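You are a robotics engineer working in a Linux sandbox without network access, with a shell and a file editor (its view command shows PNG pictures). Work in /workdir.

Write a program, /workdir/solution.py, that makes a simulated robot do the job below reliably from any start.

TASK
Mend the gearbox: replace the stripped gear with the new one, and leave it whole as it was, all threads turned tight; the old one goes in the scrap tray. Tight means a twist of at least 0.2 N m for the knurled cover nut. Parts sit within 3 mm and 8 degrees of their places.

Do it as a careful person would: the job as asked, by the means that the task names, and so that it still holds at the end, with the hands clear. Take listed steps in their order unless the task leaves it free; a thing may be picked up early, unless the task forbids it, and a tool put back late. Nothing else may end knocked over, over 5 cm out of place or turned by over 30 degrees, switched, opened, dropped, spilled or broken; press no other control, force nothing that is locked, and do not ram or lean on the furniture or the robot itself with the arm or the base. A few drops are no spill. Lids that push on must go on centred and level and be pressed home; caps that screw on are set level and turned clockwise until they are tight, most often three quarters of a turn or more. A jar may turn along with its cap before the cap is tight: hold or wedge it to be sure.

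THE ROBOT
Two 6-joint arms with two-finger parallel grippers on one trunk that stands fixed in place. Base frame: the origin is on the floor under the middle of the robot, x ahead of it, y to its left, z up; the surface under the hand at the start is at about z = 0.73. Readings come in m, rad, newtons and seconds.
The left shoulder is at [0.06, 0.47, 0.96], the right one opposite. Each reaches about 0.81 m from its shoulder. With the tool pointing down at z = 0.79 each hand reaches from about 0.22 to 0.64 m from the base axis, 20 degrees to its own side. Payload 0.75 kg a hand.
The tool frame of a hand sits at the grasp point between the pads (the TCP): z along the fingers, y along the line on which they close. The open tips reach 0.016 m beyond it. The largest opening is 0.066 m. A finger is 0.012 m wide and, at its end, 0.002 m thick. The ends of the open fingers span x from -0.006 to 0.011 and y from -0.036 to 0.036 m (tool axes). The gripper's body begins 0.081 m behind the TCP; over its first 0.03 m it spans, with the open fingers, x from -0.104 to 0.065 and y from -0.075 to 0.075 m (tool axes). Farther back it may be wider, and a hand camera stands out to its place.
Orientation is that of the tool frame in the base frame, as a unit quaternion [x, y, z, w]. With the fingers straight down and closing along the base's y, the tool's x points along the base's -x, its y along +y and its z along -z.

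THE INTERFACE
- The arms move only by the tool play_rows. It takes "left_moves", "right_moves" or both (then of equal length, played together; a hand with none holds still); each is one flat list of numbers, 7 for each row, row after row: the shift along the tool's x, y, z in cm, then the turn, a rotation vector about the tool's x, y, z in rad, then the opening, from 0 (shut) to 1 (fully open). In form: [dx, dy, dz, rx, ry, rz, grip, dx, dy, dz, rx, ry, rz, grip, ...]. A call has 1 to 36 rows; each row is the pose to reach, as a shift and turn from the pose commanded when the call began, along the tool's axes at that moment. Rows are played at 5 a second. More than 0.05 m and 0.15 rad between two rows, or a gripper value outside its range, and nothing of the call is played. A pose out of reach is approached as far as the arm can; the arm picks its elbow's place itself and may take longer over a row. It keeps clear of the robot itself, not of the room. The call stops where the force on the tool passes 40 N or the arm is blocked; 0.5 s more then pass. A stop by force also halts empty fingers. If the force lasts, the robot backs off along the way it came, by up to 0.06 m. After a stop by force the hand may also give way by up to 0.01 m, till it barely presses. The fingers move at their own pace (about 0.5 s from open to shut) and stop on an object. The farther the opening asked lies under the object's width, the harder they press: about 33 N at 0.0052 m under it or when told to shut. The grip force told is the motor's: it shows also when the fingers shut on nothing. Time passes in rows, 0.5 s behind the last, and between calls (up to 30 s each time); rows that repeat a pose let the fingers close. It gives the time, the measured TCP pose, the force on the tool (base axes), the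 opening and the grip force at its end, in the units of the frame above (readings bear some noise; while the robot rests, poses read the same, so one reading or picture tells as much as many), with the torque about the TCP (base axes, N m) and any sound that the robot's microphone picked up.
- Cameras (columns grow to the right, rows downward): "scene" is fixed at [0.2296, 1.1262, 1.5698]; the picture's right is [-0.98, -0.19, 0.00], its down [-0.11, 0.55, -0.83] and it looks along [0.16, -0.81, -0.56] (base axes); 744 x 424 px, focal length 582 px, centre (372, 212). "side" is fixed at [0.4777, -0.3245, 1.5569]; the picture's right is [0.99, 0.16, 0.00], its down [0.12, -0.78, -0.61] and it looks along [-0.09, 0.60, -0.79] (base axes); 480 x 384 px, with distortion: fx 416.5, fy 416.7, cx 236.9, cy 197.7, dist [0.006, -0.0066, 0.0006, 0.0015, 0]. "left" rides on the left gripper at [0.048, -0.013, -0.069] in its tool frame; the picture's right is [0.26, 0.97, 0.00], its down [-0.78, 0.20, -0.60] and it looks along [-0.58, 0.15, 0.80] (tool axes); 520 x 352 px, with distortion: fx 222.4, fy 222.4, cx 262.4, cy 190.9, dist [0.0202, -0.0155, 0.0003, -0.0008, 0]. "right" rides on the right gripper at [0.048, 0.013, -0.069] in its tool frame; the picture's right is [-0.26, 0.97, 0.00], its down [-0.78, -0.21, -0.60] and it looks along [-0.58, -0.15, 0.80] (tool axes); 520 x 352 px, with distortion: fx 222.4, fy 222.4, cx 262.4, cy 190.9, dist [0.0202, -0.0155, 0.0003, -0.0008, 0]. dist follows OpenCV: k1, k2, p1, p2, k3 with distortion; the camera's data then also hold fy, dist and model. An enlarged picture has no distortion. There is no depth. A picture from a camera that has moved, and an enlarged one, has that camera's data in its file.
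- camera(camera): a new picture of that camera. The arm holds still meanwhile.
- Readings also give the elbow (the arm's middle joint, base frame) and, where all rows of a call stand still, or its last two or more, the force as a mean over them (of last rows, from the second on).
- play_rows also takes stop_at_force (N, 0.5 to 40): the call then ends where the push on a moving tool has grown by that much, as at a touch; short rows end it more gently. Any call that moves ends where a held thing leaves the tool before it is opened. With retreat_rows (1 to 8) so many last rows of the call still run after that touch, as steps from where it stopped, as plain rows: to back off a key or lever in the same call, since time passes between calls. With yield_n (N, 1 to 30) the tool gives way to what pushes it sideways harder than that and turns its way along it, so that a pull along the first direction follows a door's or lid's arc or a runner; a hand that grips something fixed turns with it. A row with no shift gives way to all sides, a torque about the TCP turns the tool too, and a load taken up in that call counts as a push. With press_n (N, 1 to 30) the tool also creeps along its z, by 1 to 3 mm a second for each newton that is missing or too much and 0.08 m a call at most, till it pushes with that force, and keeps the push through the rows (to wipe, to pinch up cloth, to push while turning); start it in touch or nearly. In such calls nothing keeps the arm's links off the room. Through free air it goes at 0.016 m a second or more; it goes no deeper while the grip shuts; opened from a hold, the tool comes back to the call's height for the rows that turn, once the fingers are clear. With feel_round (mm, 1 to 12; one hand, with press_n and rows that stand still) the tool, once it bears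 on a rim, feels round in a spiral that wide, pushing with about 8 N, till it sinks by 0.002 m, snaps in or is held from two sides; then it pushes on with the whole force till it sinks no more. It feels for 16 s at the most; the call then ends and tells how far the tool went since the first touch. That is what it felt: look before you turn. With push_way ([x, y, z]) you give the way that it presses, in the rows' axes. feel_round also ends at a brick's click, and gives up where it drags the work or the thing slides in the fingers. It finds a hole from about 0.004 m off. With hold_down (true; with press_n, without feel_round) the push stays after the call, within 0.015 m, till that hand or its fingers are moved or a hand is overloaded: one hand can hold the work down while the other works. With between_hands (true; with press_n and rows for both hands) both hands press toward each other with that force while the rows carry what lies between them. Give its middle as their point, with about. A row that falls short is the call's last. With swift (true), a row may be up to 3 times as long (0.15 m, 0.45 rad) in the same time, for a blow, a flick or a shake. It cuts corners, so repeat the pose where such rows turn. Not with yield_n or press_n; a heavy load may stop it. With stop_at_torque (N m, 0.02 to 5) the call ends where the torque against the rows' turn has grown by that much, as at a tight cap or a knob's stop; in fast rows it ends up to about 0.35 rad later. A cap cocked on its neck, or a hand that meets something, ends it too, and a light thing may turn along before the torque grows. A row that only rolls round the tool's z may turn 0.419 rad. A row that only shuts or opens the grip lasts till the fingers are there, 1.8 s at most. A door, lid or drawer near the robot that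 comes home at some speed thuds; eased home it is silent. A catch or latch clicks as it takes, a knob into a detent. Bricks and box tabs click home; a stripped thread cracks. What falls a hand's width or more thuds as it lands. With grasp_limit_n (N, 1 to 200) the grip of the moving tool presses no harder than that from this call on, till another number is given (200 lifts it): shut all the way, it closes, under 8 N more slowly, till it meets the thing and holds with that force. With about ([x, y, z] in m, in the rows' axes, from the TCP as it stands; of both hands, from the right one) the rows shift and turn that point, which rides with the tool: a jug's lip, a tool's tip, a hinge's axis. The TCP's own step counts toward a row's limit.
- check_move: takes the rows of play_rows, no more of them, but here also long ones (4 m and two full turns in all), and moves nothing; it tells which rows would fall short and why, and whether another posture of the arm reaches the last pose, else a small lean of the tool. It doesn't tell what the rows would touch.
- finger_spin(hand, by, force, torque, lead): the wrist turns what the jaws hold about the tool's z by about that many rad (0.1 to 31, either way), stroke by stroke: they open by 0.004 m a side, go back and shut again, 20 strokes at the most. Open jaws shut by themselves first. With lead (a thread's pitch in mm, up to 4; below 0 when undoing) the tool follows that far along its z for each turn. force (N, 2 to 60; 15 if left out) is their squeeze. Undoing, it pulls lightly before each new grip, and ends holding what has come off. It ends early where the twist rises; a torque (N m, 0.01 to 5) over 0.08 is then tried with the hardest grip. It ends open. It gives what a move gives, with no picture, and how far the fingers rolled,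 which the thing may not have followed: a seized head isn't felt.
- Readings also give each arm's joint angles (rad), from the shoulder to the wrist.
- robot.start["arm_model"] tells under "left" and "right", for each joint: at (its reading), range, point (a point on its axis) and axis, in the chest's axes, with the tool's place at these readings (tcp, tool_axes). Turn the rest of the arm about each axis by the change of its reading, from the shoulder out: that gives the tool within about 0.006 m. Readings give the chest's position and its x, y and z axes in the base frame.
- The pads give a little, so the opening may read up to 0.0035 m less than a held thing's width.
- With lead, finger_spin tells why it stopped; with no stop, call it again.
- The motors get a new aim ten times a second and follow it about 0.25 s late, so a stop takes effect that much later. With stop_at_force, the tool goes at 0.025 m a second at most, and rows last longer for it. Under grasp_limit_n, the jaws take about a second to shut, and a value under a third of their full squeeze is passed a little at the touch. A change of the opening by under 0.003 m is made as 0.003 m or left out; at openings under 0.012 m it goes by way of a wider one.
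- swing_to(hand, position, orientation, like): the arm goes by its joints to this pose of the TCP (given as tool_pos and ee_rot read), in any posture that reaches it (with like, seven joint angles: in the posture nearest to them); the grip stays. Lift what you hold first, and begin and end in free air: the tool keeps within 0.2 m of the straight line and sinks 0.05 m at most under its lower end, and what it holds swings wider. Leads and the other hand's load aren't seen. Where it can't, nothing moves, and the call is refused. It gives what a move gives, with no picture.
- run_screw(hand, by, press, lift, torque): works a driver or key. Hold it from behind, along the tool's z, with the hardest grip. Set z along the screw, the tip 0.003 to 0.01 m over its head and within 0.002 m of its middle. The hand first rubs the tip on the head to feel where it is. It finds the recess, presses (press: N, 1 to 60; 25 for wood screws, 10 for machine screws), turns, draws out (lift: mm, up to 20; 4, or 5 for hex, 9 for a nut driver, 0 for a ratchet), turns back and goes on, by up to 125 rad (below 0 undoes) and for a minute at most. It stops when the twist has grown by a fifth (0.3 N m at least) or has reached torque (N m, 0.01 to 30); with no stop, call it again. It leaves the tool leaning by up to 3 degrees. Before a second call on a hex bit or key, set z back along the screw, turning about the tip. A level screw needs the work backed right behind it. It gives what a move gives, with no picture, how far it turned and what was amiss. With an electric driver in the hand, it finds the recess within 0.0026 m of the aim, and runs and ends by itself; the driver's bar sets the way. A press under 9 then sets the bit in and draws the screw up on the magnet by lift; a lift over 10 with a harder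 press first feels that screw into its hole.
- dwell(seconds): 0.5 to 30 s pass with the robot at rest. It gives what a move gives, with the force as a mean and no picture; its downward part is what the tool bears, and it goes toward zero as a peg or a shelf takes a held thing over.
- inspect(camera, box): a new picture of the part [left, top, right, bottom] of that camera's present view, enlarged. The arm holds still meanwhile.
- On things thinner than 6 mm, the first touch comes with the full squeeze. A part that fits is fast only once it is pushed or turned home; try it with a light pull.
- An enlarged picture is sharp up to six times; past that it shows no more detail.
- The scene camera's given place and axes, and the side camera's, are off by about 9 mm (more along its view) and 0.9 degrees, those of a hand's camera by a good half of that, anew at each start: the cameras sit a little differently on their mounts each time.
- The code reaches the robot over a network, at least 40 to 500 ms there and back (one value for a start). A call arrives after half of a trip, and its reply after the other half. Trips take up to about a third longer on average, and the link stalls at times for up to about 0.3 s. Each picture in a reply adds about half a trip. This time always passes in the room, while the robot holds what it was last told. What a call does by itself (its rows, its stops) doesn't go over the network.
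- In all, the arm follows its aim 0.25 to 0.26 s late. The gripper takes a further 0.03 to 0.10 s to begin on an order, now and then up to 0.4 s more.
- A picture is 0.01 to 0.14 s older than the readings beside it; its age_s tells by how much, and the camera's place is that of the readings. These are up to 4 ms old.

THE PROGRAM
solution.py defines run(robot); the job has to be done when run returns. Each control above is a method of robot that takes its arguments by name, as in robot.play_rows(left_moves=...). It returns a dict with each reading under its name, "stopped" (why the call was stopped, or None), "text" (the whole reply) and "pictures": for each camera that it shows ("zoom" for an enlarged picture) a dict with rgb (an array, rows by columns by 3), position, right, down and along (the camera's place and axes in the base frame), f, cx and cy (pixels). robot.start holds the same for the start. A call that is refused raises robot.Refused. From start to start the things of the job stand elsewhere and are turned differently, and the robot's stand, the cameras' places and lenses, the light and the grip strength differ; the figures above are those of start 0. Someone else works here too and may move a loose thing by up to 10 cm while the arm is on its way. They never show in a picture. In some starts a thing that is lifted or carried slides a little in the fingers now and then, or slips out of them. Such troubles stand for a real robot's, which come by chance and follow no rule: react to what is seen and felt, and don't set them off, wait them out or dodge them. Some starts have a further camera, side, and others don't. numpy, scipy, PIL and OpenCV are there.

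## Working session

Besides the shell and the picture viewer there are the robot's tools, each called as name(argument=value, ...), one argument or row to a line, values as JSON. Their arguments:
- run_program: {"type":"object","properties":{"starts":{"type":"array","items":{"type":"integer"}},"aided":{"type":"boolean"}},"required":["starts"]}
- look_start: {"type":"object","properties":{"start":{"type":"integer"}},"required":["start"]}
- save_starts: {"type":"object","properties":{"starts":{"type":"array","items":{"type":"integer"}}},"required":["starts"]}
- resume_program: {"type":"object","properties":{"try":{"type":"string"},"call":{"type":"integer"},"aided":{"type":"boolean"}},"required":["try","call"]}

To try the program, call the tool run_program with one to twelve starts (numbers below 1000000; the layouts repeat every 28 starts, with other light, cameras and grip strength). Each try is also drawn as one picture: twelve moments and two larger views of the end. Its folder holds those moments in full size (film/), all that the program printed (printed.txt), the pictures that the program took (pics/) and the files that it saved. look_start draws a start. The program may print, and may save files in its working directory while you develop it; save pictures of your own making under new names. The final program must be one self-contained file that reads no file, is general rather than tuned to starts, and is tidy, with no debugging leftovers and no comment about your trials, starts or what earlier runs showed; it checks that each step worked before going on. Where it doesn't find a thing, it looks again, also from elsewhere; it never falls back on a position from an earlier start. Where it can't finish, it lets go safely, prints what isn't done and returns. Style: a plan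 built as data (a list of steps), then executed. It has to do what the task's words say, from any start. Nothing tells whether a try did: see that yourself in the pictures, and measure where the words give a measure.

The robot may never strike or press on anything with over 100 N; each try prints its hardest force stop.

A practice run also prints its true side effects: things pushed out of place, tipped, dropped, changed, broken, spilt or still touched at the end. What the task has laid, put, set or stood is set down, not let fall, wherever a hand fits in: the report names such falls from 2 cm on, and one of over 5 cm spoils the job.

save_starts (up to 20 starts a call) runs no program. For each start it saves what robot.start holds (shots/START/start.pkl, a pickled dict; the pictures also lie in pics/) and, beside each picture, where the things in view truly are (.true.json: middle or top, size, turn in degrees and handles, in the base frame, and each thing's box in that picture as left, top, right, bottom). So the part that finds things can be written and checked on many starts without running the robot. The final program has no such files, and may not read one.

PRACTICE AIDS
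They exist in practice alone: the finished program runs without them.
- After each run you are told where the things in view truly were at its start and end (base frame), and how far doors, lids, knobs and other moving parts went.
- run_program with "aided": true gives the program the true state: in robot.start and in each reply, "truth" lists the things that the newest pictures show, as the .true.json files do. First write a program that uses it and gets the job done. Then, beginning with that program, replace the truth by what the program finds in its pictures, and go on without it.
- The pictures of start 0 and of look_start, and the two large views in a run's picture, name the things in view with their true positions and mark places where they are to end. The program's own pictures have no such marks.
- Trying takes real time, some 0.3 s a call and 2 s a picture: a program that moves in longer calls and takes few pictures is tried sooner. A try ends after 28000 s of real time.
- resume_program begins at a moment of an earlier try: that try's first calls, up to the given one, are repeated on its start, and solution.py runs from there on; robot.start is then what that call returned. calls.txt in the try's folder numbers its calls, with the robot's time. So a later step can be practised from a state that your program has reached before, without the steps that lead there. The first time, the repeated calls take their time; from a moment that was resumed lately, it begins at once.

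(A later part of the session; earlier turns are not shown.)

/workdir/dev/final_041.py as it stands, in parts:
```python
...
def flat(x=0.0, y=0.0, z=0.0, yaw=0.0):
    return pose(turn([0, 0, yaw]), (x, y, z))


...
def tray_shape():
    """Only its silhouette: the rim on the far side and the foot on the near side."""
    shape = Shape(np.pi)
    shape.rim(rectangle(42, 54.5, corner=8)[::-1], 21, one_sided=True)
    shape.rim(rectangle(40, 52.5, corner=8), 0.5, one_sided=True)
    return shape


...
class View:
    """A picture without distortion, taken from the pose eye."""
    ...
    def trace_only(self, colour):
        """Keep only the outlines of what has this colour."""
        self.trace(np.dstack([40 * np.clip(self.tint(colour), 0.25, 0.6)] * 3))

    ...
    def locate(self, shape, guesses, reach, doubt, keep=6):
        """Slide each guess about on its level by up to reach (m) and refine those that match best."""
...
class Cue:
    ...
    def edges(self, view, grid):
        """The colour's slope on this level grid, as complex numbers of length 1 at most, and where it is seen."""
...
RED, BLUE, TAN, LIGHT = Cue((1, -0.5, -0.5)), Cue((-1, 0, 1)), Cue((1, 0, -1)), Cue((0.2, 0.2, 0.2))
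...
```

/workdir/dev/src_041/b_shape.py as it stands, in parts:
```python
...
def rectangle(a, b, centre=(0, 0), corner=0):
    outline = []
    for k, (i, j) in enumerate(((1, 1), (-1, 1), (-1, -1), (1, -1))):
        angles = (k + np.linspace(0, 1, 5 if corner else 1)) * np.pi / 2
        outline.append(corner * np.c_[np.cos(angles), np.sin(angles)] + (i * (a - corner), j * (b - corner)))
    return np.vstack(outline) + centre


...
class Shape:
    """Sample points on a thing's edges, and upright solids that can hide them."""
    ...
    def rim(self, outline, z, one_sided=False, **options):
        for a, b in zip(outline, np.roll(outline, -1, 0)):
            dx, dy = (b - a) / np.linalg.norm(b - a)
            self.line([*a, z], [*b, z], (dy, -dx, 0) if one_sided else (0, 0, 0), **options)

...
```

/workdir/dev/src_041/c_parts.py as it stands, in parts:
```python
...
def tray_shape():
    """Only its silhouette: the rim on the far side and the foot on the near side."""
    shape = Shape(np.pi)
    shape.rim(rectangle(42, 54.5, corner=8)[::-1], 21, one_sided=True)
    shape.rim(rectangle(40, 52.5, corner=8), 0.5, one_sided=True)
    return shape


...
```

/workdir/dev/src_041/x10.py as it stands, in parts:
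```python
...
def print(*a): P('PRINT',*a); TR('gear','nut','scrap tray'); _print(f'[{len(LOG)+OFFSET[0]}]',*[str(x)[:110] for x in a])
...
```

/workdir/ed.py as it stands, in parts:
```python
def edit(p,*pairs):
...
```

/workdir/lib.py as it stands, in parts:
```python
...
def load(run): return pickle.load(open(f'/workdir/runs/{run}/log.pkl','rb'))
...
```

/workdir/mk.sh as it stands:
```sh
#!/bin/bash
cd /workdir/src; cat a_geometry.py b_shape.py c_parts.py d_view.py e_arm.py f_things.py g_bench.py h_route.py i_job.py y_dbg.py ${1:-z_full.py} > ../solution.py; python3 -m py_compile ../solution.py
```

View /workdir/runs/041_start214/pics/241_zoom.png

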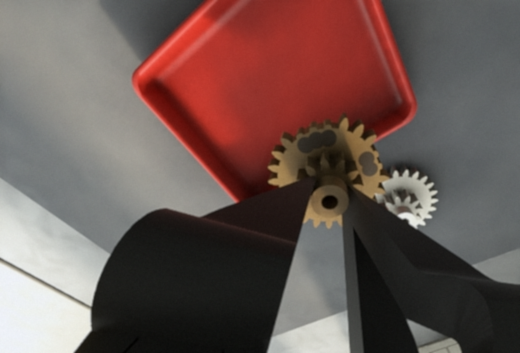

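```bash
cd /workdir && sed -n 1,92p src/b_shape.py; cat > t61.py <<'E'
import json, numpy as np, cv2, importlib.util, sys, glob, pickle
spec=importlib.util.spec_from_file_location('s','dev/final_041.py'); s=importlib.util.module_from_spec(spec); sys.modules['s']=s; spec.loader.exec_module(s)
def new_shape():
    sh=s.Shape(np.pi)
    sh.rim(s.rectangle(42,54.5,corner=8)[::-1],21,one_sided=True)
    sh.edges[:,8]=0.16
    sh.rim(s.rectangle(40,52.5,corner=8),0.5,one_sided=True)
    return sh
old,new=s.tray_shape(),new_shape()
for d in sorted(glob.glob('runs/04[02]_start*')):
    L=pickle.load(open(d+'/log.pkl','rb'))
    truth={t['name']:t for t in L['start'].get('truth') or []}
    for k,(n,kw,o,x) in enumerate(L['log']):
        for t in o.get('truth') or []: truth[t['name']]=t
        for f in x.get('fits',[]):
            if f['tag']!='scrap tray' or f['q']<0.6 or 'scrap tray' not in truth: continue
            pic=dict(o['pictures']['zoom']); pic['rgb']=cv2.imdecode(pic['rgb'],1)
            v=s.View(pic,f['eye']); v.blocked=cv2.imdecode(f['blocked'],0); v.trace_only(s.RED.colour)
            tr=truth['scrap tray']; out=[]
            for sh in (old,new):
                for extra in (0,90):
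                    g=s.flat(*f['T'][:2,3],.742,np.radians(tr['yaw']+extra))
                    T,q=v.locate(sh,[g@s.flat(yaw=np.radians(a)) for a in (0,-6,6)],0.035,(0.035,0.008,0.04,0.1),keep=6)
                    out.append(f"{q:.2f}"+(f" ({np.hypot(*(T[:2,3]-tr['centre'][:2]))*1e3:4.1f})" if not extra else ' |'))
            print(d[5:],f'{k:3d} gap {f["gap"]:2.0f}',*out)
E
time python3 t61.py
```

```text
# ---------------------------------------------------------------- edge models (built in mm, kept in m)

def circle(radius, centre=(0, 0), count=None):
    angles = np.linspace(0, 2 * np.pi, count or int(np.clip(radius * 6, 16, 48)), endpoint=False)
    return radius * np.c_[np.cos(angles), np.sin(angles)] + centre


def rectangle(a, b, centre=(0, 0), corner=0):
    outline = []
    for k, (i, j) in enumerate(((1, 1), (-1, 1), (-1, -1), (1, -1))):
        angles = (k + np.linspace(0, 1, 5 if corner else 1)) * np.pi / 2
        outline.append(corner * np.c_[np.cos(angles), np.sin(angles)] + (i * (a - corner), j * (b - corner)))
    return np.vstack(outline) + centre


def toothed(count, flank, phase=0.0):
    """A gear's outline; flank lists (radius, half width) from a tooth's root to its tip."""
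    radii, widths = np.array(flank, float).T
    angles = np.r_[-widths / radii, (widths / radii)[::-1]]
    angles = (angles + phase + np.arange(count)[:, None] * 2 * np.pi / count).ravel()
    return np.tile(np.r_[radii, radii[::-1]], count)[:, None] * np.c_[np.cos(angles), np.sin(angles)]


class Shape:
    """Sample points on a thing's edges, and upright solids that can hide them."""

    def __init__(self, period=2 * np.pi):
        self.period = period
        self.edges = np.zeros((0, 10))
        self.posts = np.zeros((0, 4))
        self.solids = []

    @property
    def points(self):
        return self.edges[:, :3]

    @property
    def middle(self):
        return (self.points.min(0) + self.points.max(0)) / 2

    def line(self, a, b, facing=(0, 0, 0), step=1.5, weight=1.0):
        a, b = np.array(a, float), np.array(b, float)
        length = np.linalg.norm(b - a)
        count = max(1, round(length / step))
        points = a + (np.arange(count)[:, None] + 0.5) / count * (b - a)
        rest = [*(b - a) / length, *facing, weight * min(1, length / count)]
        self.edges = np.vstack([self.edges, np.c_[points * MM, np.tile(rest, (count, 1))]])

    def rim(self, outline, z, one_sided=False, **options):
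        for a, b in zip(outline, np.roll(outline, -1, 0)):
            dx, dy = (b - a) / np.linalg.norm(b - a)
            self.line([*a, z], [*b, z], (dy, -dx, 0) if one_sided else (0, 0, 0), **options)

    def solid(self, outline, foot, top):
        low = outline.min(0) - 1
        mask = np.zeros(np.ceil((outline.max(0) + 1 - low) * 5).astype(int)[::-1], np.uint8)
        cv2.fillPoly(mask, [np.round((outline - low) * 80).astype(np.int32)], 1, shift=4)
        self.solids.append((cv2.erode(mask, np.ones((5, 5), np.uint8)) > 0, low * MM, foot * MM, top * MM))

    def prism(self, outline, foot, top, **options):
        self.rim(outline, top, **options)
        self.rim(outline, foot, one_sided=True, **options)
        self.solid(outline, foot, top)

    def post(self, radius, foot, top, centre=(0, 0)):
        """The two sides of an upright cylinder, wherever it is seen from."""
        heights = np.arange(foot + 0.7, top - 0.5, 1.2)
        self.posts = np.vstack([self.posts, [np.array([*centre, z, radius]) * MM for z in heights]])

    def samples(self, eye):
        centres, radii = self.posts[:, :3], self.posts[:, 3:]
        towards = eye[:2] - centres[:, :2]
        bearing = np.arctan2(towards[:, 1], towards[:, 0])
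        spread = np.arccos(np.minimum(radii[:, 0] / np.linalg.norm(towards, axis=1), 1))
        sides = [centres + radii * np.c_[np.cos(a), np.sin(a), 0 * a] for a in (bearing - spread, bearing + spread)]
        sides = np.c_[np.vstack(sides), np.tile([0, 0, 1, 0, 0, 0, 1], (2 * len(radii), 1))]
        return np.vstack([self.edges, sides])

    def hides(self, points, eye):
        hidden, rays = np.zeros(len(points), bool), eye - points
        rise = np.where(np.abs(rays[:, 2]) < 1e-6, 1e-6, rays[:, 2])
        for mask, low, foot, top in self.solids:
            a, b = (foot + 2e-4 - points[:, 2]) / rise, (top - 2e-4 - points[:, 2]) / rise
            enter, leave = np.maximum(np.minimum(a, b), 0.002), np.minimum(np.maximum(a, b), 1)
            k = np.nonzero((leave > enter) & ~hidden)[0]
            along = enter[k, None] + (leave - enter)[k, None] * np.linspace(0, 1, 9)
            cells = np.round((points[k, None, :2] + along[..., None] * rays[k, None, :2] - low) * 5000).astype(int)
            cells = np.clip(cells, 0, np.array(mask.shape[::-1]) - 1)
            hidden[k] = mask[cells[..., 1], cells[..., 0]].any(1)
        return hidden


040_start181   9 gap 66 0.96 ( 6.9) 0.70 | 0.95 ( 7.0) 0.70 |
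040_start181  33 gap 66 0.76 (32.8) 0.44 | 0.69 (20.6) 0.43 |
040_start181  61 gap 66 0.99 ( 1.7) 0.58 | 0.99 ( 1.6) 0.42 |
040_start181 276 gap 13 1.00 ( 2.3) 0.43 | 1.00 ( 2.3) 0.43 |
040_start187   8 gap 66 0.88 (11.7) 0.42 | 0.88 (11.7) 0.42 |
040_start187  36 gap 66 0.98 (20.4) 0.57 | 0.98 (20.4) 0.44 |
040_start187 238 gap 12 1.00 ( 3.4) 0.90 | 1.00 ( 3.4) 0.90 |
040_start193  11 gap 66 0.96 ( 2.6) 0.86 | 0.96 ( 2.7) 0.85 |
040_start193  26 gap 66 0.89 (11.3) 0.43 | 0.88 (12.4) 0.42 |
040_start193  54 gap 66 0.98 ( 2.3) 0.61 | 0.97 ( 2.6) 0.43 |
040_start193 262 gap 13 0.98 ( 2.0) 0.71 | 0.98 ( 2.0) 0.71 |
040_start194  17 gap 66 0.98 (15.1) 0.97 | 0.98 (15.1) 0.97 |
040_start194  39 gap 66 0.98 (11.6) 0.73 | 0.98 (11.4) 0.73 |
040_start194  47 gap 66 0.98 ( 3.5) 0.62 | 0.98 ( 3.5) 0.62 |
040_start194  75 gap 66 0.95 ( 2.8) 0.58 | 0.94 ( 2.8) 0.42 |
040_start194 298 gap 13 1.00 ( 2.2) 0.73 | 1.00 ( 2.1) 0.73 |
040_start195   8 gap 66 0.95 ( 5.2) 0.67 | 0.95 ( 5.2) 0.67 |
040_start195  36 gap 66 0.99 ( 2.5) 0.55 | 0.96 ( 2.5) 0.55 |
040_start195 259 gap 13 0.99 ( 2.2) 0.90 | 0.99 ( 2.2) 0.68 |
040_start196   8 gap 66 0.93 (16.5) 0.78 | 0.94 (15.3) 0.73 |
040_start196  17 gap 66 0.96 (15.2) 0.48 | 0.95 (15.1) 0.47 |
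040_start196  44 gap 66 0.95 (11.6) 0.42 | 0.91 (11.8) 0.42 |
040_start196 219 gap 13 0.98 ( 4.5) 0.73 | 0.98 ( 4.5) 0.73 |
040_start197   8 gap 66 0.90 ( 6.7) 0.43 | 0.90 ( 6.7) 0.42 |
040_start197  36 gap 66 0.98 (10.3) 0.58 | 0.97 (10.7) 0.46 |
040_start197 205 gap 13 0.99 ( 1.3) 0.58 | 0.99 ( 1.3) 0.58 |
040_start198   8 gap 66 0.96 (29.9) 0.65 | 0.96 (29.8) 0.65 |
040_start198  36 gap 66 0.93 (10.7) 0.43 | 0.98 (11.6) 0.42 |
040_start198 245 gap 13 0.99 ( 0.9) 0.60 | 0.99 ( 1.1) 0.60 |
040_start199  27 gap 66 0.96 (12.8) 0.55 | 0.95 (12.6) 0.43 |
040_start199  55 gap 66 0.96 ( 2.7) 0.50 | 0.95 ( 2.7) 0.49 |
040_start199 245 gap 12 1.00 ( 2.6) 0.70 | 1.00 ( 2.6) 0.70 |
040_start200  22 gap 66 0.99 (19.9) 0.66 | 0.99 (19.9) 0.66 |
040_start200  50 gap 66 0.98 (13.2) 0.80 | 0.98 (13.2) 0.67 |
040_start200 278 gap 13 1.00 ( 8.0) 0.71 | 1.00 ( 8.0) 0.71 |
040_start201   8 gap 66 0.88 (19.5) 0.90 | 0.83 (30.0) 0.90 |
040_start201  15 gap 66 0.95 (16.1) 0.43 | 0.93 (18.1) 0.42 |
040_start201  42 gap 66 0.99 ( 1.9) 0.57 | 0.98 ( 2.0) 0.43 |
040_start201 212 gap 13 0.99 ( 1.5) 0.98 | 0.99 ( 1.5) 0.79 |
040_start202   9 gap 66 0.84 (19.4) 0.38 | 0.84 (19.4) 0.38 |
040_start202  37 gap 66 0.98 ( 0.5) 0.80 | 0.98 ( 0.5) 0.59 |
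040_start202 247 gap 12 1.00 ( 1.4) 0.69 | 0.98 ( 1.4) 0.69 |
042_start210   8 gap 66 0.80 (17.6) 0.62 | 0.80 (17.6) 0.62 |
042_start210  36 gap 66 0.99 ( 9.8) 0.79 | 0.96 (10.0) 0.44 |
042_start210 241 gap 13 0.99 ( 8.8) 0.61 | 0.99 ( 8.8) 0.61 |
042_start214   8 gap 66 0.96 (10.2) 0.55 | 0.96 (10.2) 0.55 |
042_start214  43 gap 66 0.99 ( 1.8) 0.58 | 0.98 ( 1.6) 0.48 |
042_start214 216 gap 13 0.99 ( 1.6) 0.99 | 0.99 ( 1.6) 0.67 |
real	0m20.920s
user	0m36.755s
sys	0m1.273s
```

```bash
cd /workdir && python3 - <<'E'
from ed import edit
edit('b_shape.py',("    def rim(self, outline, z, one_sided=False, **options):\n","    def rim(self, outline, z, one_sided=False, upward=0.0, **options):\n"),
 ("(dy, -dx, 0) if one_sided else (0, 0, 0)","(dy, -dx, upward) if one_sided else (0, 0, 0)"))
edit('c_parts.py',('"""Only its silhouette: the rim on the far side and the foot on the near side."""','"""Only its silhouette: the rim on the far side and right under the camera, the foot on the near side."""'),
 ("[::-1], 21, one_sided=True)","[::-1], 21, one_sided=True, upward=0.16)"))
E
./mk.sh && python3 smoke.py 2>&1 | tail -5; python3 mock.py 0 3 13 2>&1 | tail -8; python3 mkfinal.py; diff solution.py dev/final_041.py; awk 'length>120' solution.py | wc -l
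```

```text
smoke ok
The gearbox is mended.
0 311 112 797 4s >(0.43,0.43) | L cov >(0.54,0.26) | L out >(0.51,0.41) | L/10 str >tray | L new >S | L out >S | L cov >S | L nut >S
The gearbox is mended.
3 317 112 833 4s >(0.30,0.19) | L cov >(0.31,0.04) | L out >(0.31,0.26) | R/28 str >tray | R/28 new >S | L out >S | L cov >S | L nut >S
The gearbox is mended.
13 355 122 905 5s >(0.42,0.33) | L cov >(0.40,0.23) | L out >(0.50,0.33) | L str >(0.35,-0.02) | R str >tray | R/10 new >(0.35,-0.02) | L new >S | L out >S | L cov >S | L nut >S
lines 1779 longest 120 once: [] ['INTER_LINEAR', 'BORDER_REPLICATE', 'TM_CCORR']
135c135
<     def rim(self, outline, z, one_sided=False, upward=0.0, **options):
---
>     def rim(self, outline, z, one_sided=False, **options):
138c138
<             self.line([*a, z], [*b, z], (dy, -dx, upward) if one_sided else (0, 0, 0), **options)
---
>             self.line([*a, z], [*b, z], (dy, -dx, 0) if one_sided else (0, 0, 0), **options)
280c280
<     """Only its silhouette: the rim on the far side and right under the camera, the foot on the near side."""
---
>     """Only its silhouette: the rim on the far side and the foot on the near side."""
282c282
<     shape.rim(rectangle(42, 54.5, corner=8)[::-1], 21, one_sided=True, upward=0.16)
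---
>     shape.rim(rectangle(42, 54.5, corner=8)[::-1], 21, one_sided=True)
0
```

run_program(
  starts=[215,216,217,218,219,220,221,222,223,224,225,226],
)

```text
start 215: the program ran to its end; ended at 1099 s after 536 calls; force stops 0; side effects: none; picture: runs/043_start215/film.png
truly, at the start (base frame, m): gearbox housing middle [0.377, 0.237, 0.783], turned -111.0 degrees; gear cover middle [0.377, 0.237, 0.81], turned -111.0 degrees; motor pinion middle [0.39, 0.271, 0.792], turned -111.0 degrees; new gear middle [0.39, 0.032, 0.755], turned 110.0 degrees; output gear middle [0.363, 0.204, 0.792], turned -111.0 degrees; knurled cover nut middle [0.377, 0.237, 0.821], turned -111.0 degrees; stripped gear middle [0.377, 0.237, 0.792], turned -111.0 degrees; scrap top [0.362, -0.1, 0.746], turned -88.0 degrees; scrap tray middle [0.362, -0.1, 0.753], turned -88.0 degrees; grey project board middle [0.342, 0.149, 0.736], turned -88.0 degrees; servo horn pack middle [0.37, 0.62, 0.738], turned -12.0 degrees; boxed gyro board middle [0.45, 0.685, 0.738], turned -96.0 degrees; brown mailer right inner wall middle [0.297, 0.716, 0.731], turned to 0.0 degrees (shut 90.0, open 0.0); brown mailer right wall top middle [0.297, 0.75, 0.731], turned to 0.0 degrees (shut 90.0, open 0.0); gearbox leaflet middle [0.669, 0.176, 0.863], turned -89.0 degrees; brown mailer right outer wall middle [0.297, 0.785, 0.731], turned to -0.0 degrees (shut 90.0, open 0.0)
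truly, at the end (base frame, m): gearbox housing middle [0.378, 0.237, 0.783], turned -111.0 degrees; gear cover middle [0.377, 0.236, 0.81], turned -111.0 degrees; motor pinion middle [0.391, 0.27, 0.792], turned -118.0 degrees; new gear middle [0.378, 0.236, 0.792], turned 175.0 degrees; output gear middle [0.365, 0.203, 0.792], turned -104.0 degrees; knurled cover nut middle [0.378, 0.237, 0.821], turned -118.0 degrees; stripped gear middle [0.36, -0.102, 0.759], turned -17.0 degrees; scrap top [0.362, -0.101, 0.746], turned -88.0 degrees; servo horn pack middle [0.37, 0.62, 0.738], turned -12.0 degrees; red plug middle [0.484, -0.56, 0.735], turned 90.0 degrees; grey project board middle [0.342, 0.149, 0.736], turned -88.0 degrees; yellow plug middle [0.476, -0.616, 0.735], turned 90.0 degrees; brown mailer right inner wall middle [0.297, 0.716, 0.731], turned to 0.0 degrees (shut 90.0, open 0.0); scrap tray middle [0.362, -0.101, 0.753], turned -88.0 degrees; boxed gyro board middle [0.45, 0.685, 0.738], turned -96.0 degrees
truly, parts that move: brown mailer right inner wall turns from 90 (shut) to 0 (open) degrees: 0 at the start, 0 to 0 on the way, 0 at the end; brown mailer right wall top turns from 90 (shut) to 0 (open) degrees: 0 at the start, 0 to 0 on the way, 0 at the end; brown mailer right outer wall turns from 90 (shut) to 0 (open) degrees: -0 at the start, -0 to -0 on the way, -0 at the end; brown mailer right back ear turns from 90 (shut) to 0 (open) degrees: 0 at the start, 0 to 0 on the way, 0 at the end
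Trouble: the left hand stopped: stopped in row 6 (left hand): the held thing left the tool; the commanded pose is now the measured one
Trouble: the left hand stopped: stopped in row 7 (left hand): the held thing left the tool; the commanded pose is now the measured one
Trouble: the cover is not where it was
The gearbox is mended.

start 216: the program ran to its end; ended at 1166 s after 573 calls; force stops 0; side effects: none; picture: runs/043_start216/film.png
truly, at the start (base frame, m): gearbox housing middle [0.351, 0.11, 0.783], turned -130.0 degrees; gear cover middle [0.351, 0.11, 0.81], turned -130.0 degrees; motor pinion middle [0.374, 0.138, 0.792], turned -130.0 degrees; new gear middle [0.407, -0.018, 0.755], turned 77.0 degrees; output gear middle [0.328, 0.083, 0.792], turned -130.0 degrees; knurled cover nut middle [0.351, 0.11, 0.821], turned -130.0 degrees; stripped gear middle [0.351, 0.11, 0.792], turned -130.0 degrees; scrap top [0.441, -0.127, 0.746], turned -91.0 degrees; scrap tray middle [0.441, -0.127, 0.753], turned -91.0 degrees; grey project board middle [0.388, 0.023, 0.736], turned -90.0 degrees; servo horn pack middle [0.42, 0.52, 0.738], turned -12.0 degrees; gearbox leaflet middle [0.728, 0.03, 0.863], turned -92.0 degrees
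truly, at the end (base frame, m): gearbox housing middle [0.35, 0.111, 0.783], turned -132.0 degrees; gear cover middle [0.35, 0.11, 0.81], turned -131.0 degrees; motor pinion middle [0.374, 0.137, 0.792], turned -131.0 degrees; new gear middle [0.35, 0.111, 0.792], turned -146.0 degrees; output gear middle [0.326, 0.084, 0.792], turned 160.0 degrees; knurled cover nut middle [0.35, 0.111, 0.821], turned 155.0 degrees; stripped gear middle [0.443, -0.127, 0.759], turned -114.0 degrees; scrap top [0.441, -0.127, 0.746], turned -91.0 degrees; servo horn pack middle [0.42, 0.52, 0.738], turned -12.0 degrees; brown mailer right inner wall middle [0.347, 0.616, 0.731], turned to 0.0 degrees (shut 90.0, open 0.0); brown mailer right wall top middle [0.347, 0.65, 0.731], turned to 0.0 degrees (shut 90.0, open 0.0); boxed gyro board middle [0.5, 0.585, 0.738], turned -96.0 degrees; brown mailer right outer wall middle [0.347, 0.685, 0.731], turned to -0.0 degrees (shut 90.0, open 0.0); brown mailer right front ear middle [0.26, 0.695, 0.731], turned to -0.0 degrees (shut 90.0, open 0.0); brown mailer right back ear middle [0.433, 0.695, 0.731], turned to 0.0 degrees (shut 90.0, open 0.0)
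truly, parts that move: brown mailer right inner wall turns from 90 (shut) to 0 (open) degrees: 0 at the start, 0 to 0 on the way, 0 at the end; brown mailer right wall top turns from 90 (shut) to 0 (open) degrees: 0 at the start, 0 to 0 on the way, 0 at the end; brown mailer right outer wall turns from 90 (shut) to 0 (open) degrees: -0 at the start, -0 to -0 on the way, -0 at the end; brown mailer right front ear turns from 90 (shut) to 0 (open) degrees: -0 at the start, -0 to -0 on the way, -0 at the end; brown mailer right back ear turns from 90 (shut) to 0 (open) degrees: 0 at the start, 0 to 0 on the way, 0 at the end
Trouble: the nut is not where it was
The gearbox is mended.

start 217: the program ran to its end; ended at 1139 s after 505 calls; force stops 0; side effects: none; picture: runs/043_start217/film.png
truly, at the start (base frame, m): gearbox housing middle [0.368, 0.136, 0.783], turned -98.0 degrees; gear cover middle [0.368, 0.136, 0.81], turned -98.0 degrees; motor pinion middle [0.373, 0.172, 0.792], turned -98.0 degrees; new gear middle [0.356, -0.063, 0.755], turned 133.0 degrees; output gear middle [0.362, 0.1, 0.792], turned -98.0 degrees; knurled cover nut middle [0.368, 0.136, 0.821], turned -98.0 degrees; stripped gear middle [0.368, 0.136, 0.792], turned -98.0 degrees; scrap top [0.378, -0.243, 0.746], turned -91.0 degrees; grey project board middle [0.371, 0.007, 0.736], turned -91.0 degrees; scrap tray middle [0.378, -0.243, 0.753], turned -91.0 degrees; servo horn pack middle [0.42, 0.52, 0.738], turned -12.0 degrees; gearbox leaflet middle [0.698, 0.104, 0.863], turned -104.0 degrees; boxed gyro board middle [0.5, 0.585, 0.738], turned -96.0 degrees; brown mailer right inner wall middle [0.347, 0.616, 0.731], turned to 0.0 degrees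 (shut 90.0, open 0.0)
truly, at the end (base frame, m): gearbox housing middle [0.368, 0.135, 0.783], turned -99.0 degrees; gear cover middle [0.367, 0.136, 0.81], turned -99.0 degrees; motor pinion middle [0.373, 0.171, 0.792], turned -103.0 degrees; new gear middle [0.367, 0.136, 0.792], turned -156.0 degrees; output gear middle [0.362, 0.1, 0.792], turned -71.0 degrees; knurled cover nut middle [0.368, 0.135, 0.821], turned -89.0 degrees; stripped gear middle [0.375, -0.246, 0.759], turned -47.0 degrees; scrap top [0.379, -0.243, 0.746], turned -91.0 degrees; servo horn pack middle [0.42, 0.52, 0.738], turned -12.0 degrees; scrap tray middle [0.379, -0.243, 0.753], turned -91.0 degrees; brown mailer right inner wall middle [0.347, 0.616, 0.731], turned to 0.0 degrees (shut 90.0, open 0.0); brown mailer right wall top middle [0.347, 0.65, 0.731], turned to 0.0 degrees (shut 90.0, open 0.0); boxed gyro board middle [0.5, 0.585, 0.738], turned -96.0 degrees; brown mailer right outer wall middle [0.347, 0.685, 0.731], turned to -0.0 degrees (shut 90.0, open 0.0); brown mailer right front ear middle [0.26, 0.695, 0.731], turned to -0.0 degrees (shut 90.0, open 0.0)
truly, parts that move: brown mailer right inner wall turns from 90 (shut) to 0 (open) degrees: 0 at the start, 0 to 0 on the way, 0 at the end; brown mailer right wall top turns from 90 (shut) to 0 (open) degrees: 0 at the start, 0 to 0 on the way, 0 at the end; brown mailer right outer wall turns from 90 (shut) to 0 (open) degrees: -0 at the start, -0 to -0 on the way, -0 at the end; brown mailer right front ear turns from 90 (shut) to 0 (open) degrees: -0 at the start, -0 to -0 on the way, -0 at the end; brown mailer right back ear turns from 90 (shut) to 0 (open) degrees: 0 at the start, 0 to 0 on the way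, 0 at the end
The gearbox is mended.

start 218: the program ran to its end; ended at 985 s after 512 calls; force stops 0; side effects: none; picture: runs/043_start218/film.png
truly, at the start (base frame, m): gearbox housing middle [0.402, 0.206, 0.783], turned -89.0 degrees; gear cover middle [0.402, 0.206, 0.81], turned -89.0 degrees; motor pinion middle [0.401, 0.242, 0.792], turned -89.0 degrees; new gear middle [0.382, 0.05, 0.755], turned 79.0 degrees; output gear middle [0.403, 0.17, 0.792], turned -89.0 degrees; knurled cover nut middle [0.402, 0.206, 0.821], turned -89.0 degrees; stripped gear middle [0.402, 0.206, 0.792], turned -89.0 degrees; scrap top [0.33, -0.125, 0.746], turned -92.0 degrees; scrap tray middle [0.33, -0.125, 0.753], turned -92.0 degrees; grey project board middle [0.327, 0.125, 0.736], turned -92.0 degrees; servo horn pack middle [0.37, 0.62, 0.738], turned -12.0 degrees
truly, at the end (base frame, m): gearbox housing middle [0.402, 0.204, 0.783], turned -90.0 degrees; gear cover middle [0.402, 0.204, 0.81], turned -90.0 degrees; motor pinion middle [0.402, 0.24, 0.792], turned -90.0 degrees; new gear middle [0.402, 0.204, 0.792], turned 75.0 degrees; output gear middle [0.402, 0.169, 0.792], turned -67.0 degrees; knurled cover nut middle [0.402, 0.204, 0.821], turned -79.0 degrees; stripped gear middle [0.331, -0.123, 0.759], turned -178.0 degrees; scrap top [0.33, -0.125, 0.746], turned -92.0 degrees; servo horn pack middle [0.37, 0.62, 0.738], turned -12.0 degrees; red plug middle [0.484, -0.56, 0.735], turned 90.0 degrees; yellow plug middle [0.476, -0.616, 0.735], turned 90.0 degrees; scrap tray middle [0.33, -0.125, 0.753], turned -92.0 degrees; brown mailer right inner wall middle [0.297, 0.716, 0.731], turned to 0.0 degrees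 (shut 90.0, open 0.0); grey project board middle [0.328, 0.124, 0.736], turned -92.0 degrees; boxed gyro board middle [0.45, 0.685, 0.738], turned -96.0 degrees
truly, parts that move: brown mailer right inner wall turns from 90 (shut) to 0 (open) degrees: 0 at the start, 0 to 0 on the way, 0 at the end; brown mailer right wall top turns from 90 (shut) to 0 (open) degrees: 0 at the start, 0 to 0 on the way, 0 at the end; brown mailer right outer wall turns from 90 (shut) to 0 (open) degrees: -0 at the start, -0 to -0 on the way, -0 at the end
The gearbox is mended.

start 219: the program ran to its end; ended at 1149 s after 509 calls; force stops 0; side effects: none; picture: runs/043_start219/film.png
truly, at the start (base frame, m): gearbox housing middle [0.336, 0.202, 0.783], turned -93.0 degrees; gear cover middle [0.336, 0.202, 0.81], turned -93.0 degrees; motor pinion middle [0.338, 0.238, 0.792], turned -93.0 degrees; new gear middle [0.415, 0.002, 0.755], turned -114.0 degrees; output gear middle [0.334, 0.166, 0.792], turned -93.0 degrees; knurled cover nut middle [0.336, 0.202, 0.821], turned -93.0 degrees; stripped gear middle [0.336, 0.202, 0.792], turned -93.0 degrees; scrap top [0.367, -0.138, 0.746], turned -86.0 degrees; scrap tray middle [0.367, -0.138, 0.753], turned -86.0 degrees; grey project board middle [0.341, 0.111, 0.736], turned -86.0 degrees; servo horn pack middle [0.37, 0.57, 0.738], turned -12.0 degrees; gearbox leaflet middle [0.659, 0.066, 0.863], turned -91.0 degrees; boxed gyro board middle [0.45, 0.635, 0.738], turned -96.0 degrees; brown mailer right inner wall middle [0.297, 0.666, 0.731], turned to 0.0 degrees (shut 90.0, open 0.0); brown mailer right wall top middle [0.297, 0.7, 0.731], turned to 0.0 degrees (shut 90.0, open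 0.0)
truly, at the end (base frame, m): gearbox housing middle [0.335, 0.201, 0.783], turned -94.0 degrees; gear cover middle [0.335, 0.201, 0.81], turned -95.0 degrees; motor pinion middle [0.338, 0.237, 0.792], turned -94.0 degrees; new gear middle [0.335, 0.201, 0.792], turned -51.0 degrees; output gear middle [0.332, 0.165, 0.792], turned -102.0 degrees; knurled cover nut middle [0.335, 0.201, 0.821], turned -84.0 degrees; stripped gear middle [0.368, -0.137, 0.759], turned 12.0 degrees; scrap top [0.367, -0.138, 0.746], turned -86.0 degrees; servo horn pack middle [0.37, 0.57, 0.738], turned -12.0 degrees; brown mailer right inner wall middle [0.297, 0.666, 0.731], turned to 0.0 degrees (shut 90.0, open 0.0); boxed gyro board middle [0.45, 0.635, 0.738], turned -96.0 degrees; red plug middle [0.484, -0.61, 0.735], turned 90.0 degrees; brown mailer right wall top middle [0.297, 0.7, 0.731], turned to 0.0 degrees (shut 90.0, open 0.0); scrap tray middle [0.367, -0.138, 0.753], turned -86.0 degrees; grey project board middle [0.342, 0.111, 0.736], turned -86.0 degrees; brown mailer right outer wall middle [0.297, 0.735, 0.731], turned to -0.0 degrees (shut 90.0, open 0.0)
truly, parts that move: brown mailer right inner wall turns from 90 (shut) to 0 (open) degrees: 0 at the start, 0 to 0 on the way, 0 at the end; brown mailer right wall top turns from 90 (shut) to 0 (open) degrees: 0 at the start, 0 to 0 on the way, 0 at the end; brown mailer right outer wall turns from 90 (shut) to 0 (open) degrees: -0 at the start, -0 to -0 on the way, -0 at the end; brown mailer right back ear turns from 90 (shut) to 0 (open) degrees: 0 at the start, 0 to 0 on the way, 0 at the end; brown mailer right lid wing turns from 90 (shut) to 0 (open) degrees: 0 at the start, 0 to 0 on the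 way, 0 at the end
The gearbox is mended.

start 220: the program ran to its end; ended at 1083 s after 523 calls; force stops 0; side effects: none; picture: runs/043_start220/film.png
truly, at the start (base frame, m): gearbox housing middle [0.384, 0.082, 0.783], turned -125.0 degrees; gear cover middle [0.384, 0.082, 0.81], turned -125.0 degrees; motor pinion middle [0.405, 0.112, 0.792], turned -125.0 degrees; new gear middle [0.33, -0.059, 0.755], turned 69.0 degrees; output gear middle [0.363, 0.053, 0.792], turned -125.0 degrees; knurled cover nut middle [0.384, 0.082, 0.821], turned -125.0 degrees; stripped gear middle [0.384, 0.082, 0.792], turned -125.0 degrees; scrap top [0.364, -0.233, 0.746], turned -89.0 degrees; scrap tray middle [0.364, -0.233, 0.753], turned -89.0 degrees; grey project board middle [0.349, 0.017, 0.736], turned -89.0 degrees; gearbox leaflet middle [0.703, -0.025, 0.863], turned -84.0 degrees
truly, at the end (base frame, m): gearbox housing middle [0.384, 0.081, 0.783], turned -125.0 degrees; gear cover middle [0.384, 0.081, 0.81], turned -125.0 degrees; motor pinion middle [0.405, 0.111, 0.792], turned -125.0 degrees; new gear middle [0.384, 0.081, 0.792], turned 85.0 degrees; output gear middle [0.363, 0.052, 0.792], turned -112.0 degrees; knurled cover nut middle [0.384, 0.081, 0.821], turned -85.0 degrees; stripped gear middle [0.363, -0.233, 0.759], turned -52.0 degrees; scrap top [0.364, -0.233, 0.746], turned -89.0 degrees; servo horn pack middle [0.37, 0.52, 0.738], turned -12.0 degrees; scrap tray middle [0.364, -0.233, 0.753], turned -89.0 degrees; brown mailer right inner wall middle [0.297, 0.616, 0.731], turned to 0.0 degrees (shut 90.0, open 0.0); brown mailer right wall top middle [0.297, 0.65, 0.731], turned to 0.0 degrees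 (shut 90.0, open 0.0); boxed gyro board middle [0.45, 0.585, 0.738], turned -96.0 degrees; brown mailer right outer wall middle [0.297, 0.685, 0.731], turned to -0.0 degrees (shut 90.0, open 0.0); brown mailer right back ear middle [0.384, 0.695, 0.731], turned to 0.0 degrees (shut 90.0, open 0.0); red plug middle [0.484, -0.66, 0.735], turned 90.0 degrees
truly, parts that move: brown mailer right inner wall turns from 90 (shut) to 0 (open) degrees: 0 at the start, 0 to 0 on the way, 0 at the end; brown mailer right wall top turns from 90 (shut) to 0 (open) degrees: 0 at the start, 0 to 0 on the way, 0 at the end; brown mailer right outer wall turns from 90 (shut) to 0 (open) degrees: -0 at the start, -0 to -0 on the way, -0 at the end; brown mailer right back ear turns from 90 (shut) to 0 (open) degrees: 0 at the start, 0 to 0 on the way, 0 at the end
Trouble: the left hand stopped: stopped in row 7 (left hand): the held thing left the tool; the commanded pose is now the measured one
The gearbox is mended.

start 221: the program ran to its end; ended at 1029 s after 522 calls; force stops 0; side effects: none; picture: runs/043_start221/film.png
truly, at the start (base frame, m): gearbox housing middle [0.337, 0.173, 0.783], turned -137.0 degrees; gear cover middle [0.337, 0.173, 0.81], turned -137.0 degrees; motor pinion middle [0.363, 0.198, 0.792], turned -137.0 degrees; new gear middle [0.306, -0.05, 0.755], turned -147.0 degrees; output gear middle [0.311, 0.149, 0.792], turned -137.0 degrees; knurled cover nut middle [0.337, 0.173, 0.821], turned -137.0 degrees; stripped gear middle [0.337, 0.173, 0.792], turned -137.0 degrees; scrap top [0.329, -0.177, 0.746], turned -94.0 degrees; grey project board middle [0.338, 0.073, 0.736], turned -94.0 degrees; scrap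 tray middle [0.329, -0.177, 0.753], turned -94.0 degrees; gearbox leaflet middle [0.661, 0.018, 0.863], turned -85.0 degrees; servo horn pack middle [0.37, 0.57, 0.738], turned -12.0 degrees; boxed gyro board middle [0.45, 0.635, 0.738], turned -96.0 degrees
truly, at the end (base frame, m): gearbox housing middle [0.337, 0.173, 0.783], turned -137.0 degrees; gear cover middle [0.337, 0.173, 0.81], turned -137.0 degrees; motor pinion middle [0.364, 0.197, 0.792], turned -124.0 degrees; new gear middle [0.337, 0.173, 0.792], turned -116.0 degrees; output gear middle [0.311, 0.148, 0.792], turned -176.0 degrees; knurled cover nut middle [0.337, 0.173, 0.821], turned -147.0 degrees; stripped gear middle [0.331, -0.173, 0.759], turned -178.0 degrees; scrap top [0.33, -0.177, 0.746], turned -94.0 degrees; servo horn pack middle [0.37, 0.57, 0.738], turned -12.0 degrees; scrap tray middle [0.33, -0.177, 0.753], turned -94.0 degrees; brown mailer right inner wall middle [0.297, 0.666, 0.731], turned to 0.0 degrees (shut 90.0, open 0.0); boxed gyro board middle [0.45, 0.635, 0.738], turned -96.0 degrees; red plug middle [0.484, -0.61, 0.735], turned 90.0 degrees; brown mailer right wall top middle [0.297, 0.7, 0.731], turned to 0.0 degrees (shut 90.0, open 0.0); yellow plug middle [0.476, -0.666, 0.735], turned 90.0 degrees; brown mailer right outer wall middle [0.297, 0.735, 0.731], turned to -0.0 degrees (shut 90.0, open 0.0)
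truly, parts that move: brown mailer right inner wall turns from 90 (shut) to 0 (open) degrees: 0 at the start, 0 to 0 on the way, 0 at the end; brown mailer right wall top turns from 90 (shut) to 0 (open) degrees: 0 at the start, 0 to 0 on the way, 0 at the end; brown mailer right outer wall turns from 90 (shut) to 0 (open) degrees: -0 at the start, -0 to -0 on the way, -0 at the end; brown mailer right back ear turns from 90 (shut) to 0 (open) degrees: 0 at the start, 0 to 0 on the way, 0 at the end
The gearbox is mended.

start 222: the program ran to its end; ended at 1013 s after 513 calls; force stops 0; side effects: none; picture: runs/043_start222/film.png
truly, at the start (base frame, m): gearbox housing middle [0.391, 0.01, 0.783], turned -104.0 degrees; gear cover middle [0.391, 0.01, 0.81], turned -104.0 degrees; motor pinion middle [0.4, 0.045, 0.792], turned -104.0 degrees; new gear middle [0.49, -0.116, 0.755], turned 103.0 degrees; output gear middle [0.383, -0.025, 0.792], turned -104.0 degrees; knurled cover nut middle [0.391, 0.01, 0.821], turned -104.0 degrees; stripped gear middle [0.391, 0.01, 0.792], turned -104.0 degrees; scrap top [0.531, -0.003, 0.746], turned 48.0 degrees; grey project board middle [0.48, 0.006, 0.736], turned -87.0 degrees; scrap tray middle [0.531, -0.003, 0.753], turned 48.0 degrees
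truly, at the end (base frame, m): gearbox housing middle [0.391, 0.01, 0.783], turned -105.0 degrees; gear cover middle [0.391, 0.01, 0.81], turned -105.0 degrees; motor pinion middle [0.4, 0.045, 0.792], turned -116.0 degrees; new gear middle [0.391, 0.01, 0.792], turned 18.0 degrees; output gear middle [0.382, -0.025, 0.792], turned -77.0 degrees; knurled cover nut middle [0.391, 0.01, 0.821], turned -116.0 degrees; stripped gear middle [0.532, -0.003, 0.759], turned -34.0 degrees; scrap top [0.532, -0.003, 0.746], turned 48.0 degrees; servo horn pack middle [0.52, 0.52, 0.738], turned -12.0 degrees; brown mailer right inner wall middle [0.447, 0.616, 0.731], turned to 0.0 degrees (shut 90.0, open 0.0); brown mailer right front ear middle [0.36, 0.695, 0.731], turned to -0.0 degrees (shut 90.0, open 0.0); brown mailer right wall top middle [0.447, 0.65, 0.731], turned to 0.0 degrees (shut 90.0, open 0.0); brown mailer right outer wall middle [0.447, 0.685, 0.731], turned to -0.0 degrees (shut 90.0, open 0.0)
truly, parts that move: brown mailer right inner wall turns from 90 (shut) to 0 (open) degrees: 0 at the start, 0 to 0 on the way, 0 at the end; brown mailer right wall top turns from 90 (shut) to 0 (open) degrees: 0 at the start, 0 to 0 on the way, 0 at the end; brown mailer right front ear turns from 90 (shut) to 0 (open) degrees: -0 at the start, -0 to -0 on the way, -0 at the end; brown mailer right outer wall turns from 90 (shut) to 0 (open) degrees: -0 at the start, -0 to -0 on the way, -0 at the end
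Trouble: the left hand stopped: stopped in row 7 (left hand): the held thing left the tool; the commanded pose is now the measured one
The gearbox is mended.

start 223: the program ran to its end; ended at 1054 s after 572 calls; force stops 0; side effects: none; picture: runs/043_start223/film.png
truly, at the start (base frame, m): gearbox housing middle [0.42, 0.089, 0.783], turned -130.0 degrees; gear cover middle [0.42, 0.089, 0.81], turned -130.0 degrees; motor pinion middle [0.443, 0.117, 0.792], turned -130.0 degrees; new gear middle [0.43, -0.086, 0.755], turned 51.0 degrees; output gear middle [0.397, 0.061, 0.792], turned -130.0 degrees; knurled cover nut middle [0.42, 0.089, 0.821], turned -130.0 degrees; stripped gear middle [0.42, 0.089, 0.792], turned -130.0 degrees; scrap top [0.454, -0.2, 0.746], turned -166.0 degrees; scrap tray middle [0.454, -0.2, 0.753], turned -166.0 degrees; grey project board middle [0.442, 0.001, 0.736], turned -89.0 degrees; servo horn pack middle [0.47, 0.47, 0.738], turned -12.0 degrees; brown mailer right inner wall middle [0.397, 0.566, 0.731], turned to 0.0 degrees (shut 90.0, open 0.0); boxed gyro board middle [0.55, 0.535, 0.738], turned -96.0 degrees
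truly, at the end (base frame, m): gearbox housing middle [0.42, 0.089, 0.783], turned -130.0 degrees; gear cover middle [0.421, 0.089, 0.81], turned -130.0 degrees; motor pinion middle [0.444, 0.116, 0.792], turned -131.0 degrees; new gear middle [0.421, 0.089, 0.792], turned -24.0 degrees; output gear middle [0.397, 0.062, 0.792], turned -155.0 degrees; knurled cover nut middle [0.42, 0.089, 0.821], turned -161.0 degrees; stripped gear middle [0.455, -0.2, 0.759], turned -159.0 degrees; scrap top [0.454, -0.201, 0.746], turned -166.0 degrees; servo horn pack middle [0.47, 0.47, 0.738], turned -12.0 degrees; brown mailer right inner wall middle [0.397, 0.566, 0.731], turned to 0.0 degrees (shut 90.0, open 0.0); brown mailer right wall top middle [0.397, 0.6, 0.731], turned to 0.0 degrees (shut 90.0, open 0.0); brown mailer right front ear middle [0.31, 0.645, 0.731], turned to -0.0 degrees (shut 90.0, open 0.0); brown mailer right outer wall middle [0.397, 0.635, 0.731], turned to -0.0 degrees (shut 90.0, open 0.0); scrap tray middle [0.454, -0.201, 0.753], turned -166.0 degrees; boxed gyro board middle [0.55, 0.535, 0.738], turned -96.0 degrees; brown mailer right back ear middle [0.484, 0.645, 0.731], turned to 0.0 degrees (shut 90.0, open 0.0)
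truly, parts that move: brown mailer right inner wall turns from 90 (shut) to 0 (open) degrees: 0 at the start, 0 to 0 on the way, 0 at the end; brown mailer right wall top turns from 90 (shut) to 0 (open) degrees: 0 at the start, 0 to 0 on the way, 0 at the end; brown mailer right front ear turns from 90 (shut) to 0 (open) degrees: -0 at the start, -0 to -0 on the way, -0 at the end; brown mailer right outer wall turns from 90 (shut) to 0 (open) degrees: -0 at the start, -0 to -0 on the way, -0 at the end; brown mailer right back ear turns from 90 (shut) to 0 (open) degrees: 0 at the start, 0 to 0 on the way, 0 at the end; brown mailer right lid wing turns from 90 (shut) to 0 (open) degrees: 0 at the start, 0 to 0 on the way, 0 at the end
Trouble: the left hand stopped: stopped in row 9 (left hand): the held thing left the tool; the commanded pose is now the measured one
The gearbox is mended.

start 224: the program ran to its end; ended at 1014 s after 477 calls; force stops 0; side effects: none; picture: runs/043_start224/film.png
truly, at the start (base frame, m): gearbox housing middle [0.387, 0.246, 0.783], turned -117.0 degrees; gear cover middle [0.387, 0.246, 0.81], turned -117.0 degrees; motor pinion middle [0.403, 0.278, 0.792], turned -117.0 degrees; new gear middle [0.4, 0.11, 0.755], turned -79.0 degrees; output gear middle [0.371, 0.214, 0.792], turned -117.0 degrees; knurled cover nut middle [0.387, 0.246, 0.821], turned -117.0 degrees; stripped gear middle [0.387, 0.246, 0.792], turned -117.0 degrees; scrap top [0.433, -0.005, 0.746], turned 132.0 degrees; scrap tray middle [0.433, -0.005, 0.753], turned 132.0 degrees; grey project board middle [0.439, 0.17, 0.736], turned -93.0 degrees; servo horn pack middle [0.47, 0.62, 0.738], turned -12.0 degrees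; brown mailer right inner wall middle [0.397, 0.716, 0.731], turned to 0.0 degrees (shut 90.0, open 0.0); brown mailer right wall top middle [0.397, 0.75, 0.731], turned to 0.0 degrees (shut 90.0, open 0.0); boxed gyro board middle [0.55, 0.685, 0.738], turned -96.0 degrees
truly, at the end (base frame, m): gearbox housing middle [0.387, 0.245, 0.783], turned -117.0 degrees; gear cover middle [0.388, 0.245, 0.81], turned -117.0 degrees; motor pinion middle [0.404, 0.277, 0.792], turned -118.0 degrees; new gear middle [0.387, 0.245, 0.792], turned 170.0 degrees; output gear middle [0.371, 0.213, 0.792], turned -141.0 degrees; knurled cover nut middle [0.387, 0.245, 0.821], turned -119.0 degrees; stripped gear middle [0.433, -0.006, 0.759], turned -133.0 degrees; scrap top [0.434, -0.005, 0.746], turned 132.0 degrees; servo horn pack middle [0.47, 0.62, 0.738], turned -12.0 degrees; grey project board middle [0.44, 0.17, 0.736], turned -93.0 degrees; brown mailer right inner wall middle [0.397, 0.716, 0.731], turned to 0.0 degrees (shut 90.0, open 0.0)
truly, parts that move: brown mailer right inner wall turns from 90 (shut) to 0 (open) degrees: 0 at the start, 0 to 0 on the way, 0 at the end; brown mailer right wall top turns from 90 (shut) to 0 (open) degrees: 0 at the start, 0 to 0 on the way, 0 at the end; brown mailer right outer wall turns from 90 (shut) to 0 (open) degrees: -0 at the start, -0 to -0 on the way, -0 at the end; brown mailer right back ear turns from 90 (shut) to 0 (open) degrees: 0 at the start, 0 to 0 on the way, 0 at the end; brown mailer right front ear turns from 90 (shut) to 0 (open) degrees: -0 at the start, -0 to -0 on the way, -0 at the end
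The gearbox is mended.

start 225: the program ran to its end; ended at 999 s after 492 calls; force stops 0; side effects: none; picture: runs/043_start225/film.png
truly, at the start (base frame, m): gearbox housing middle [0.324, 0.142, 0.783], turned -122.0 degrees; gear cover middle [0.324, 0.142, 0.81], turned -122.0 degrees; motor pinion middle [0.344, 0.173, 0.792], turned -122.0 degrees; new gear middle [0.434, 0.201, 0.755], turned 179.0 degrees; output gear middle [0.305, 0.112, 0.792], turned -122.0 degrees; knurled cover nut middle [0.324, 0.142, 0.821], turned -122.0 degrees; stripped gear middle [0.324, 0.142, 0.792], turned -122.0 degrees; scrap top [0.35, -0.052, 0.746], turned -86.0 degrees; scrap tray middle [0.35, -0.052, 0.753], turned -86.0 degrees; grey project board middle [0.397, 0.152, 0.736], turned -92.0 degrees; servo horn pack middle [0.42, 0.57, 0.738], turned -12.0 degrees; gearbox leaflet middle [0.71, 0.025, 0.863], turned -89.0 degrees; brown mailer right inner wall middle [0.347, 0.666, 0.731], turned to 0.0 degrees (shut 90.0, open 0.0); boxed gyro board middle [0.5, 0.635, 0.738], turned -96.0 degrees; brown mailer right wall top middle [0.347, 0.7, 0.731], turned to 0.0 degrees (shut 90.0, open 0.0)
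truly, at the end (base frame, m): gearbox housing middle [0.325, 0.142, 0.783], turned -122.0 degrees; gear cover middle [0.325, 0.142, 0.81], turned -122.0 degrees; motor pinion middle [0.344, 0.172, 0.792], turned -122.0 degrees; new gear middle [0.325, 0.142, 0.792], turned -48.0 degrees; output gear middle [0.306, 0.111, 0.792], turned -113.0 degrees; knurled cover nut middle [0.325, 0.142, 0.821], turned -98.0 degrees; stripped gear middle [0.353, -0.053, 0.759], turned -169.0 degrees; scrap top [0.351, -0.053, 0.746], turned -86.0 degrees; servo horn pack middle [0.42, 0.57, 0.738], turned -12.0 degrees; brown mailer right inner wall middle [0.347, 0.666, 0.731], turned to 0.0 degrees (shut 90.0, open 0.0); grey project board middle [0.397, 0.152, 0.736], turned -92.0 degrees; brown mailer right wall top middle [0.347, 0.7, 0.731], turned to 0.0 degrees (shut 90.0, open 0.0); boxed gyro board middle [0.5, 0.635, 0.738], turned -96.0 degrees; red plug middle [0.534, -0.61, 0.735], turned 90.0 degrees
truly, parts that move: brown mailer right inner wall turns from 90 (shut) to 0 (open) degrees: 0 at the start, 0 to 0 on the way, 0 at the end; brown mailer right wall top turns from 90 (shut) to 0 (open) degrees: 0 at the start, 0 to 0 on the way, 0 at the end; brown mailer right outer wall turns from 90 (shut) to 0 (open) degrees: -0 at the start, -0 to -0 on the way, -0 at the end; brown mailer right back ear turns from 90 (shut) to 0 (open) degrees: 0 at the start, 0 to 0 on the way, 0 at the end; brown mailer right front ear turns from 90 (shut) to 0 (open) degrees: -0 at the start, -0 to -0 on the way, -0 at the end
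The gearbox is mended.

start 226: the program ran to its end; ended at 1023 s after 503 calls; force stops 0; side effects: none; picture: runs/043_start226/film.png
truly, at the start (base frame, m): gearbox housing middle [0.41, 0.143, 0.783], turned -96.0 degrees; gear cover middle [0.41, 0.143, 0.81], turned -96.0 degrees; motor pinion middle [0.413, 0.179, 0.792], turned -96.0 degrees; new gear middle [0.285, 0.19, 0.755], turned 78.0 degrees; output gear middle [0.406, 0.107, 0.792], turned -96.0 degrees; knurled cover nut middle [0.41, 0.143, 0.821], turned -96.0 degrees; stripped gear middle [0.41, 0.143, 0.792], turned -96.0 degrees; scrap top [0.352, -0.115, 0.746], turned -92.0 degrees; scrap tray middle [0.352, -0.115, 0.753], turned -92.0 degrees; grey project board middle [0.351, 0.136, 0.736], turned -92.0 degrees; gearbox leaflet middle [0.648, 0.165, 0.863], turned -88.0 degrees
truly, at the end (base frame, m): gearbox housing middle [0.411, 0.142, 0.783], turned -96.0 degrees; gear cover middle [0.411, 0.142, 0.81], turned -96.0 degrees; motor pinion middle [0.414, 0.178, 0.792], turned -93.0 degrees; new gear middle [0.411, 0.142, 0.792], turned 127.0 degrees; output gear middle [0.408, 0.106, 0.792], turned -86.0 degrees; knurled cover nut middle [0.411, 0.142, 0.821], turned -99.0 degrees; stripped gear middle [0.352, -0.114, 0.759], turned -56.0 degrees; scrap top [0.352, -0.115, 0.746], turned -92.0 degrees; servo horn pack middle [0.37, 0.62, 0.738], turned -12.0 degrees; red plug middle [0.484, -0.56, 0.735], turned 90.0 degrees; yellow plug middle [0.476, -0.616, 0.735], turned 90.0 degrees; grey project board middle [0.352, 0.135, 0.736], turned -92.0 degrees; scrap tray middle [0.352, -0.115, 0.753], turned -92.0 degrees; brown mailer right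 inner wall middle [0.297, 0.716, 0.731], turned to 0.0 degrees (shut 90.0, open 0.0); boxed gyro board middle [0.45, 0.685, 0.738], turned -96.0 degrees; blue plug middle [0.467, -0.672, 0.735], turned 90.0 degrees
truly, parts that move: brown mailer right inner wall turns from 90 (shut) to 0 (open) degrees: 0 at the start, 0 to 0 on the way, 0 at the end; brown mailer right wall top turns from 90 (shut) to 0 (open) degrees: 0 at the start, 0 to 0 on the way, 0 at the end
The gearbox is mended.
```

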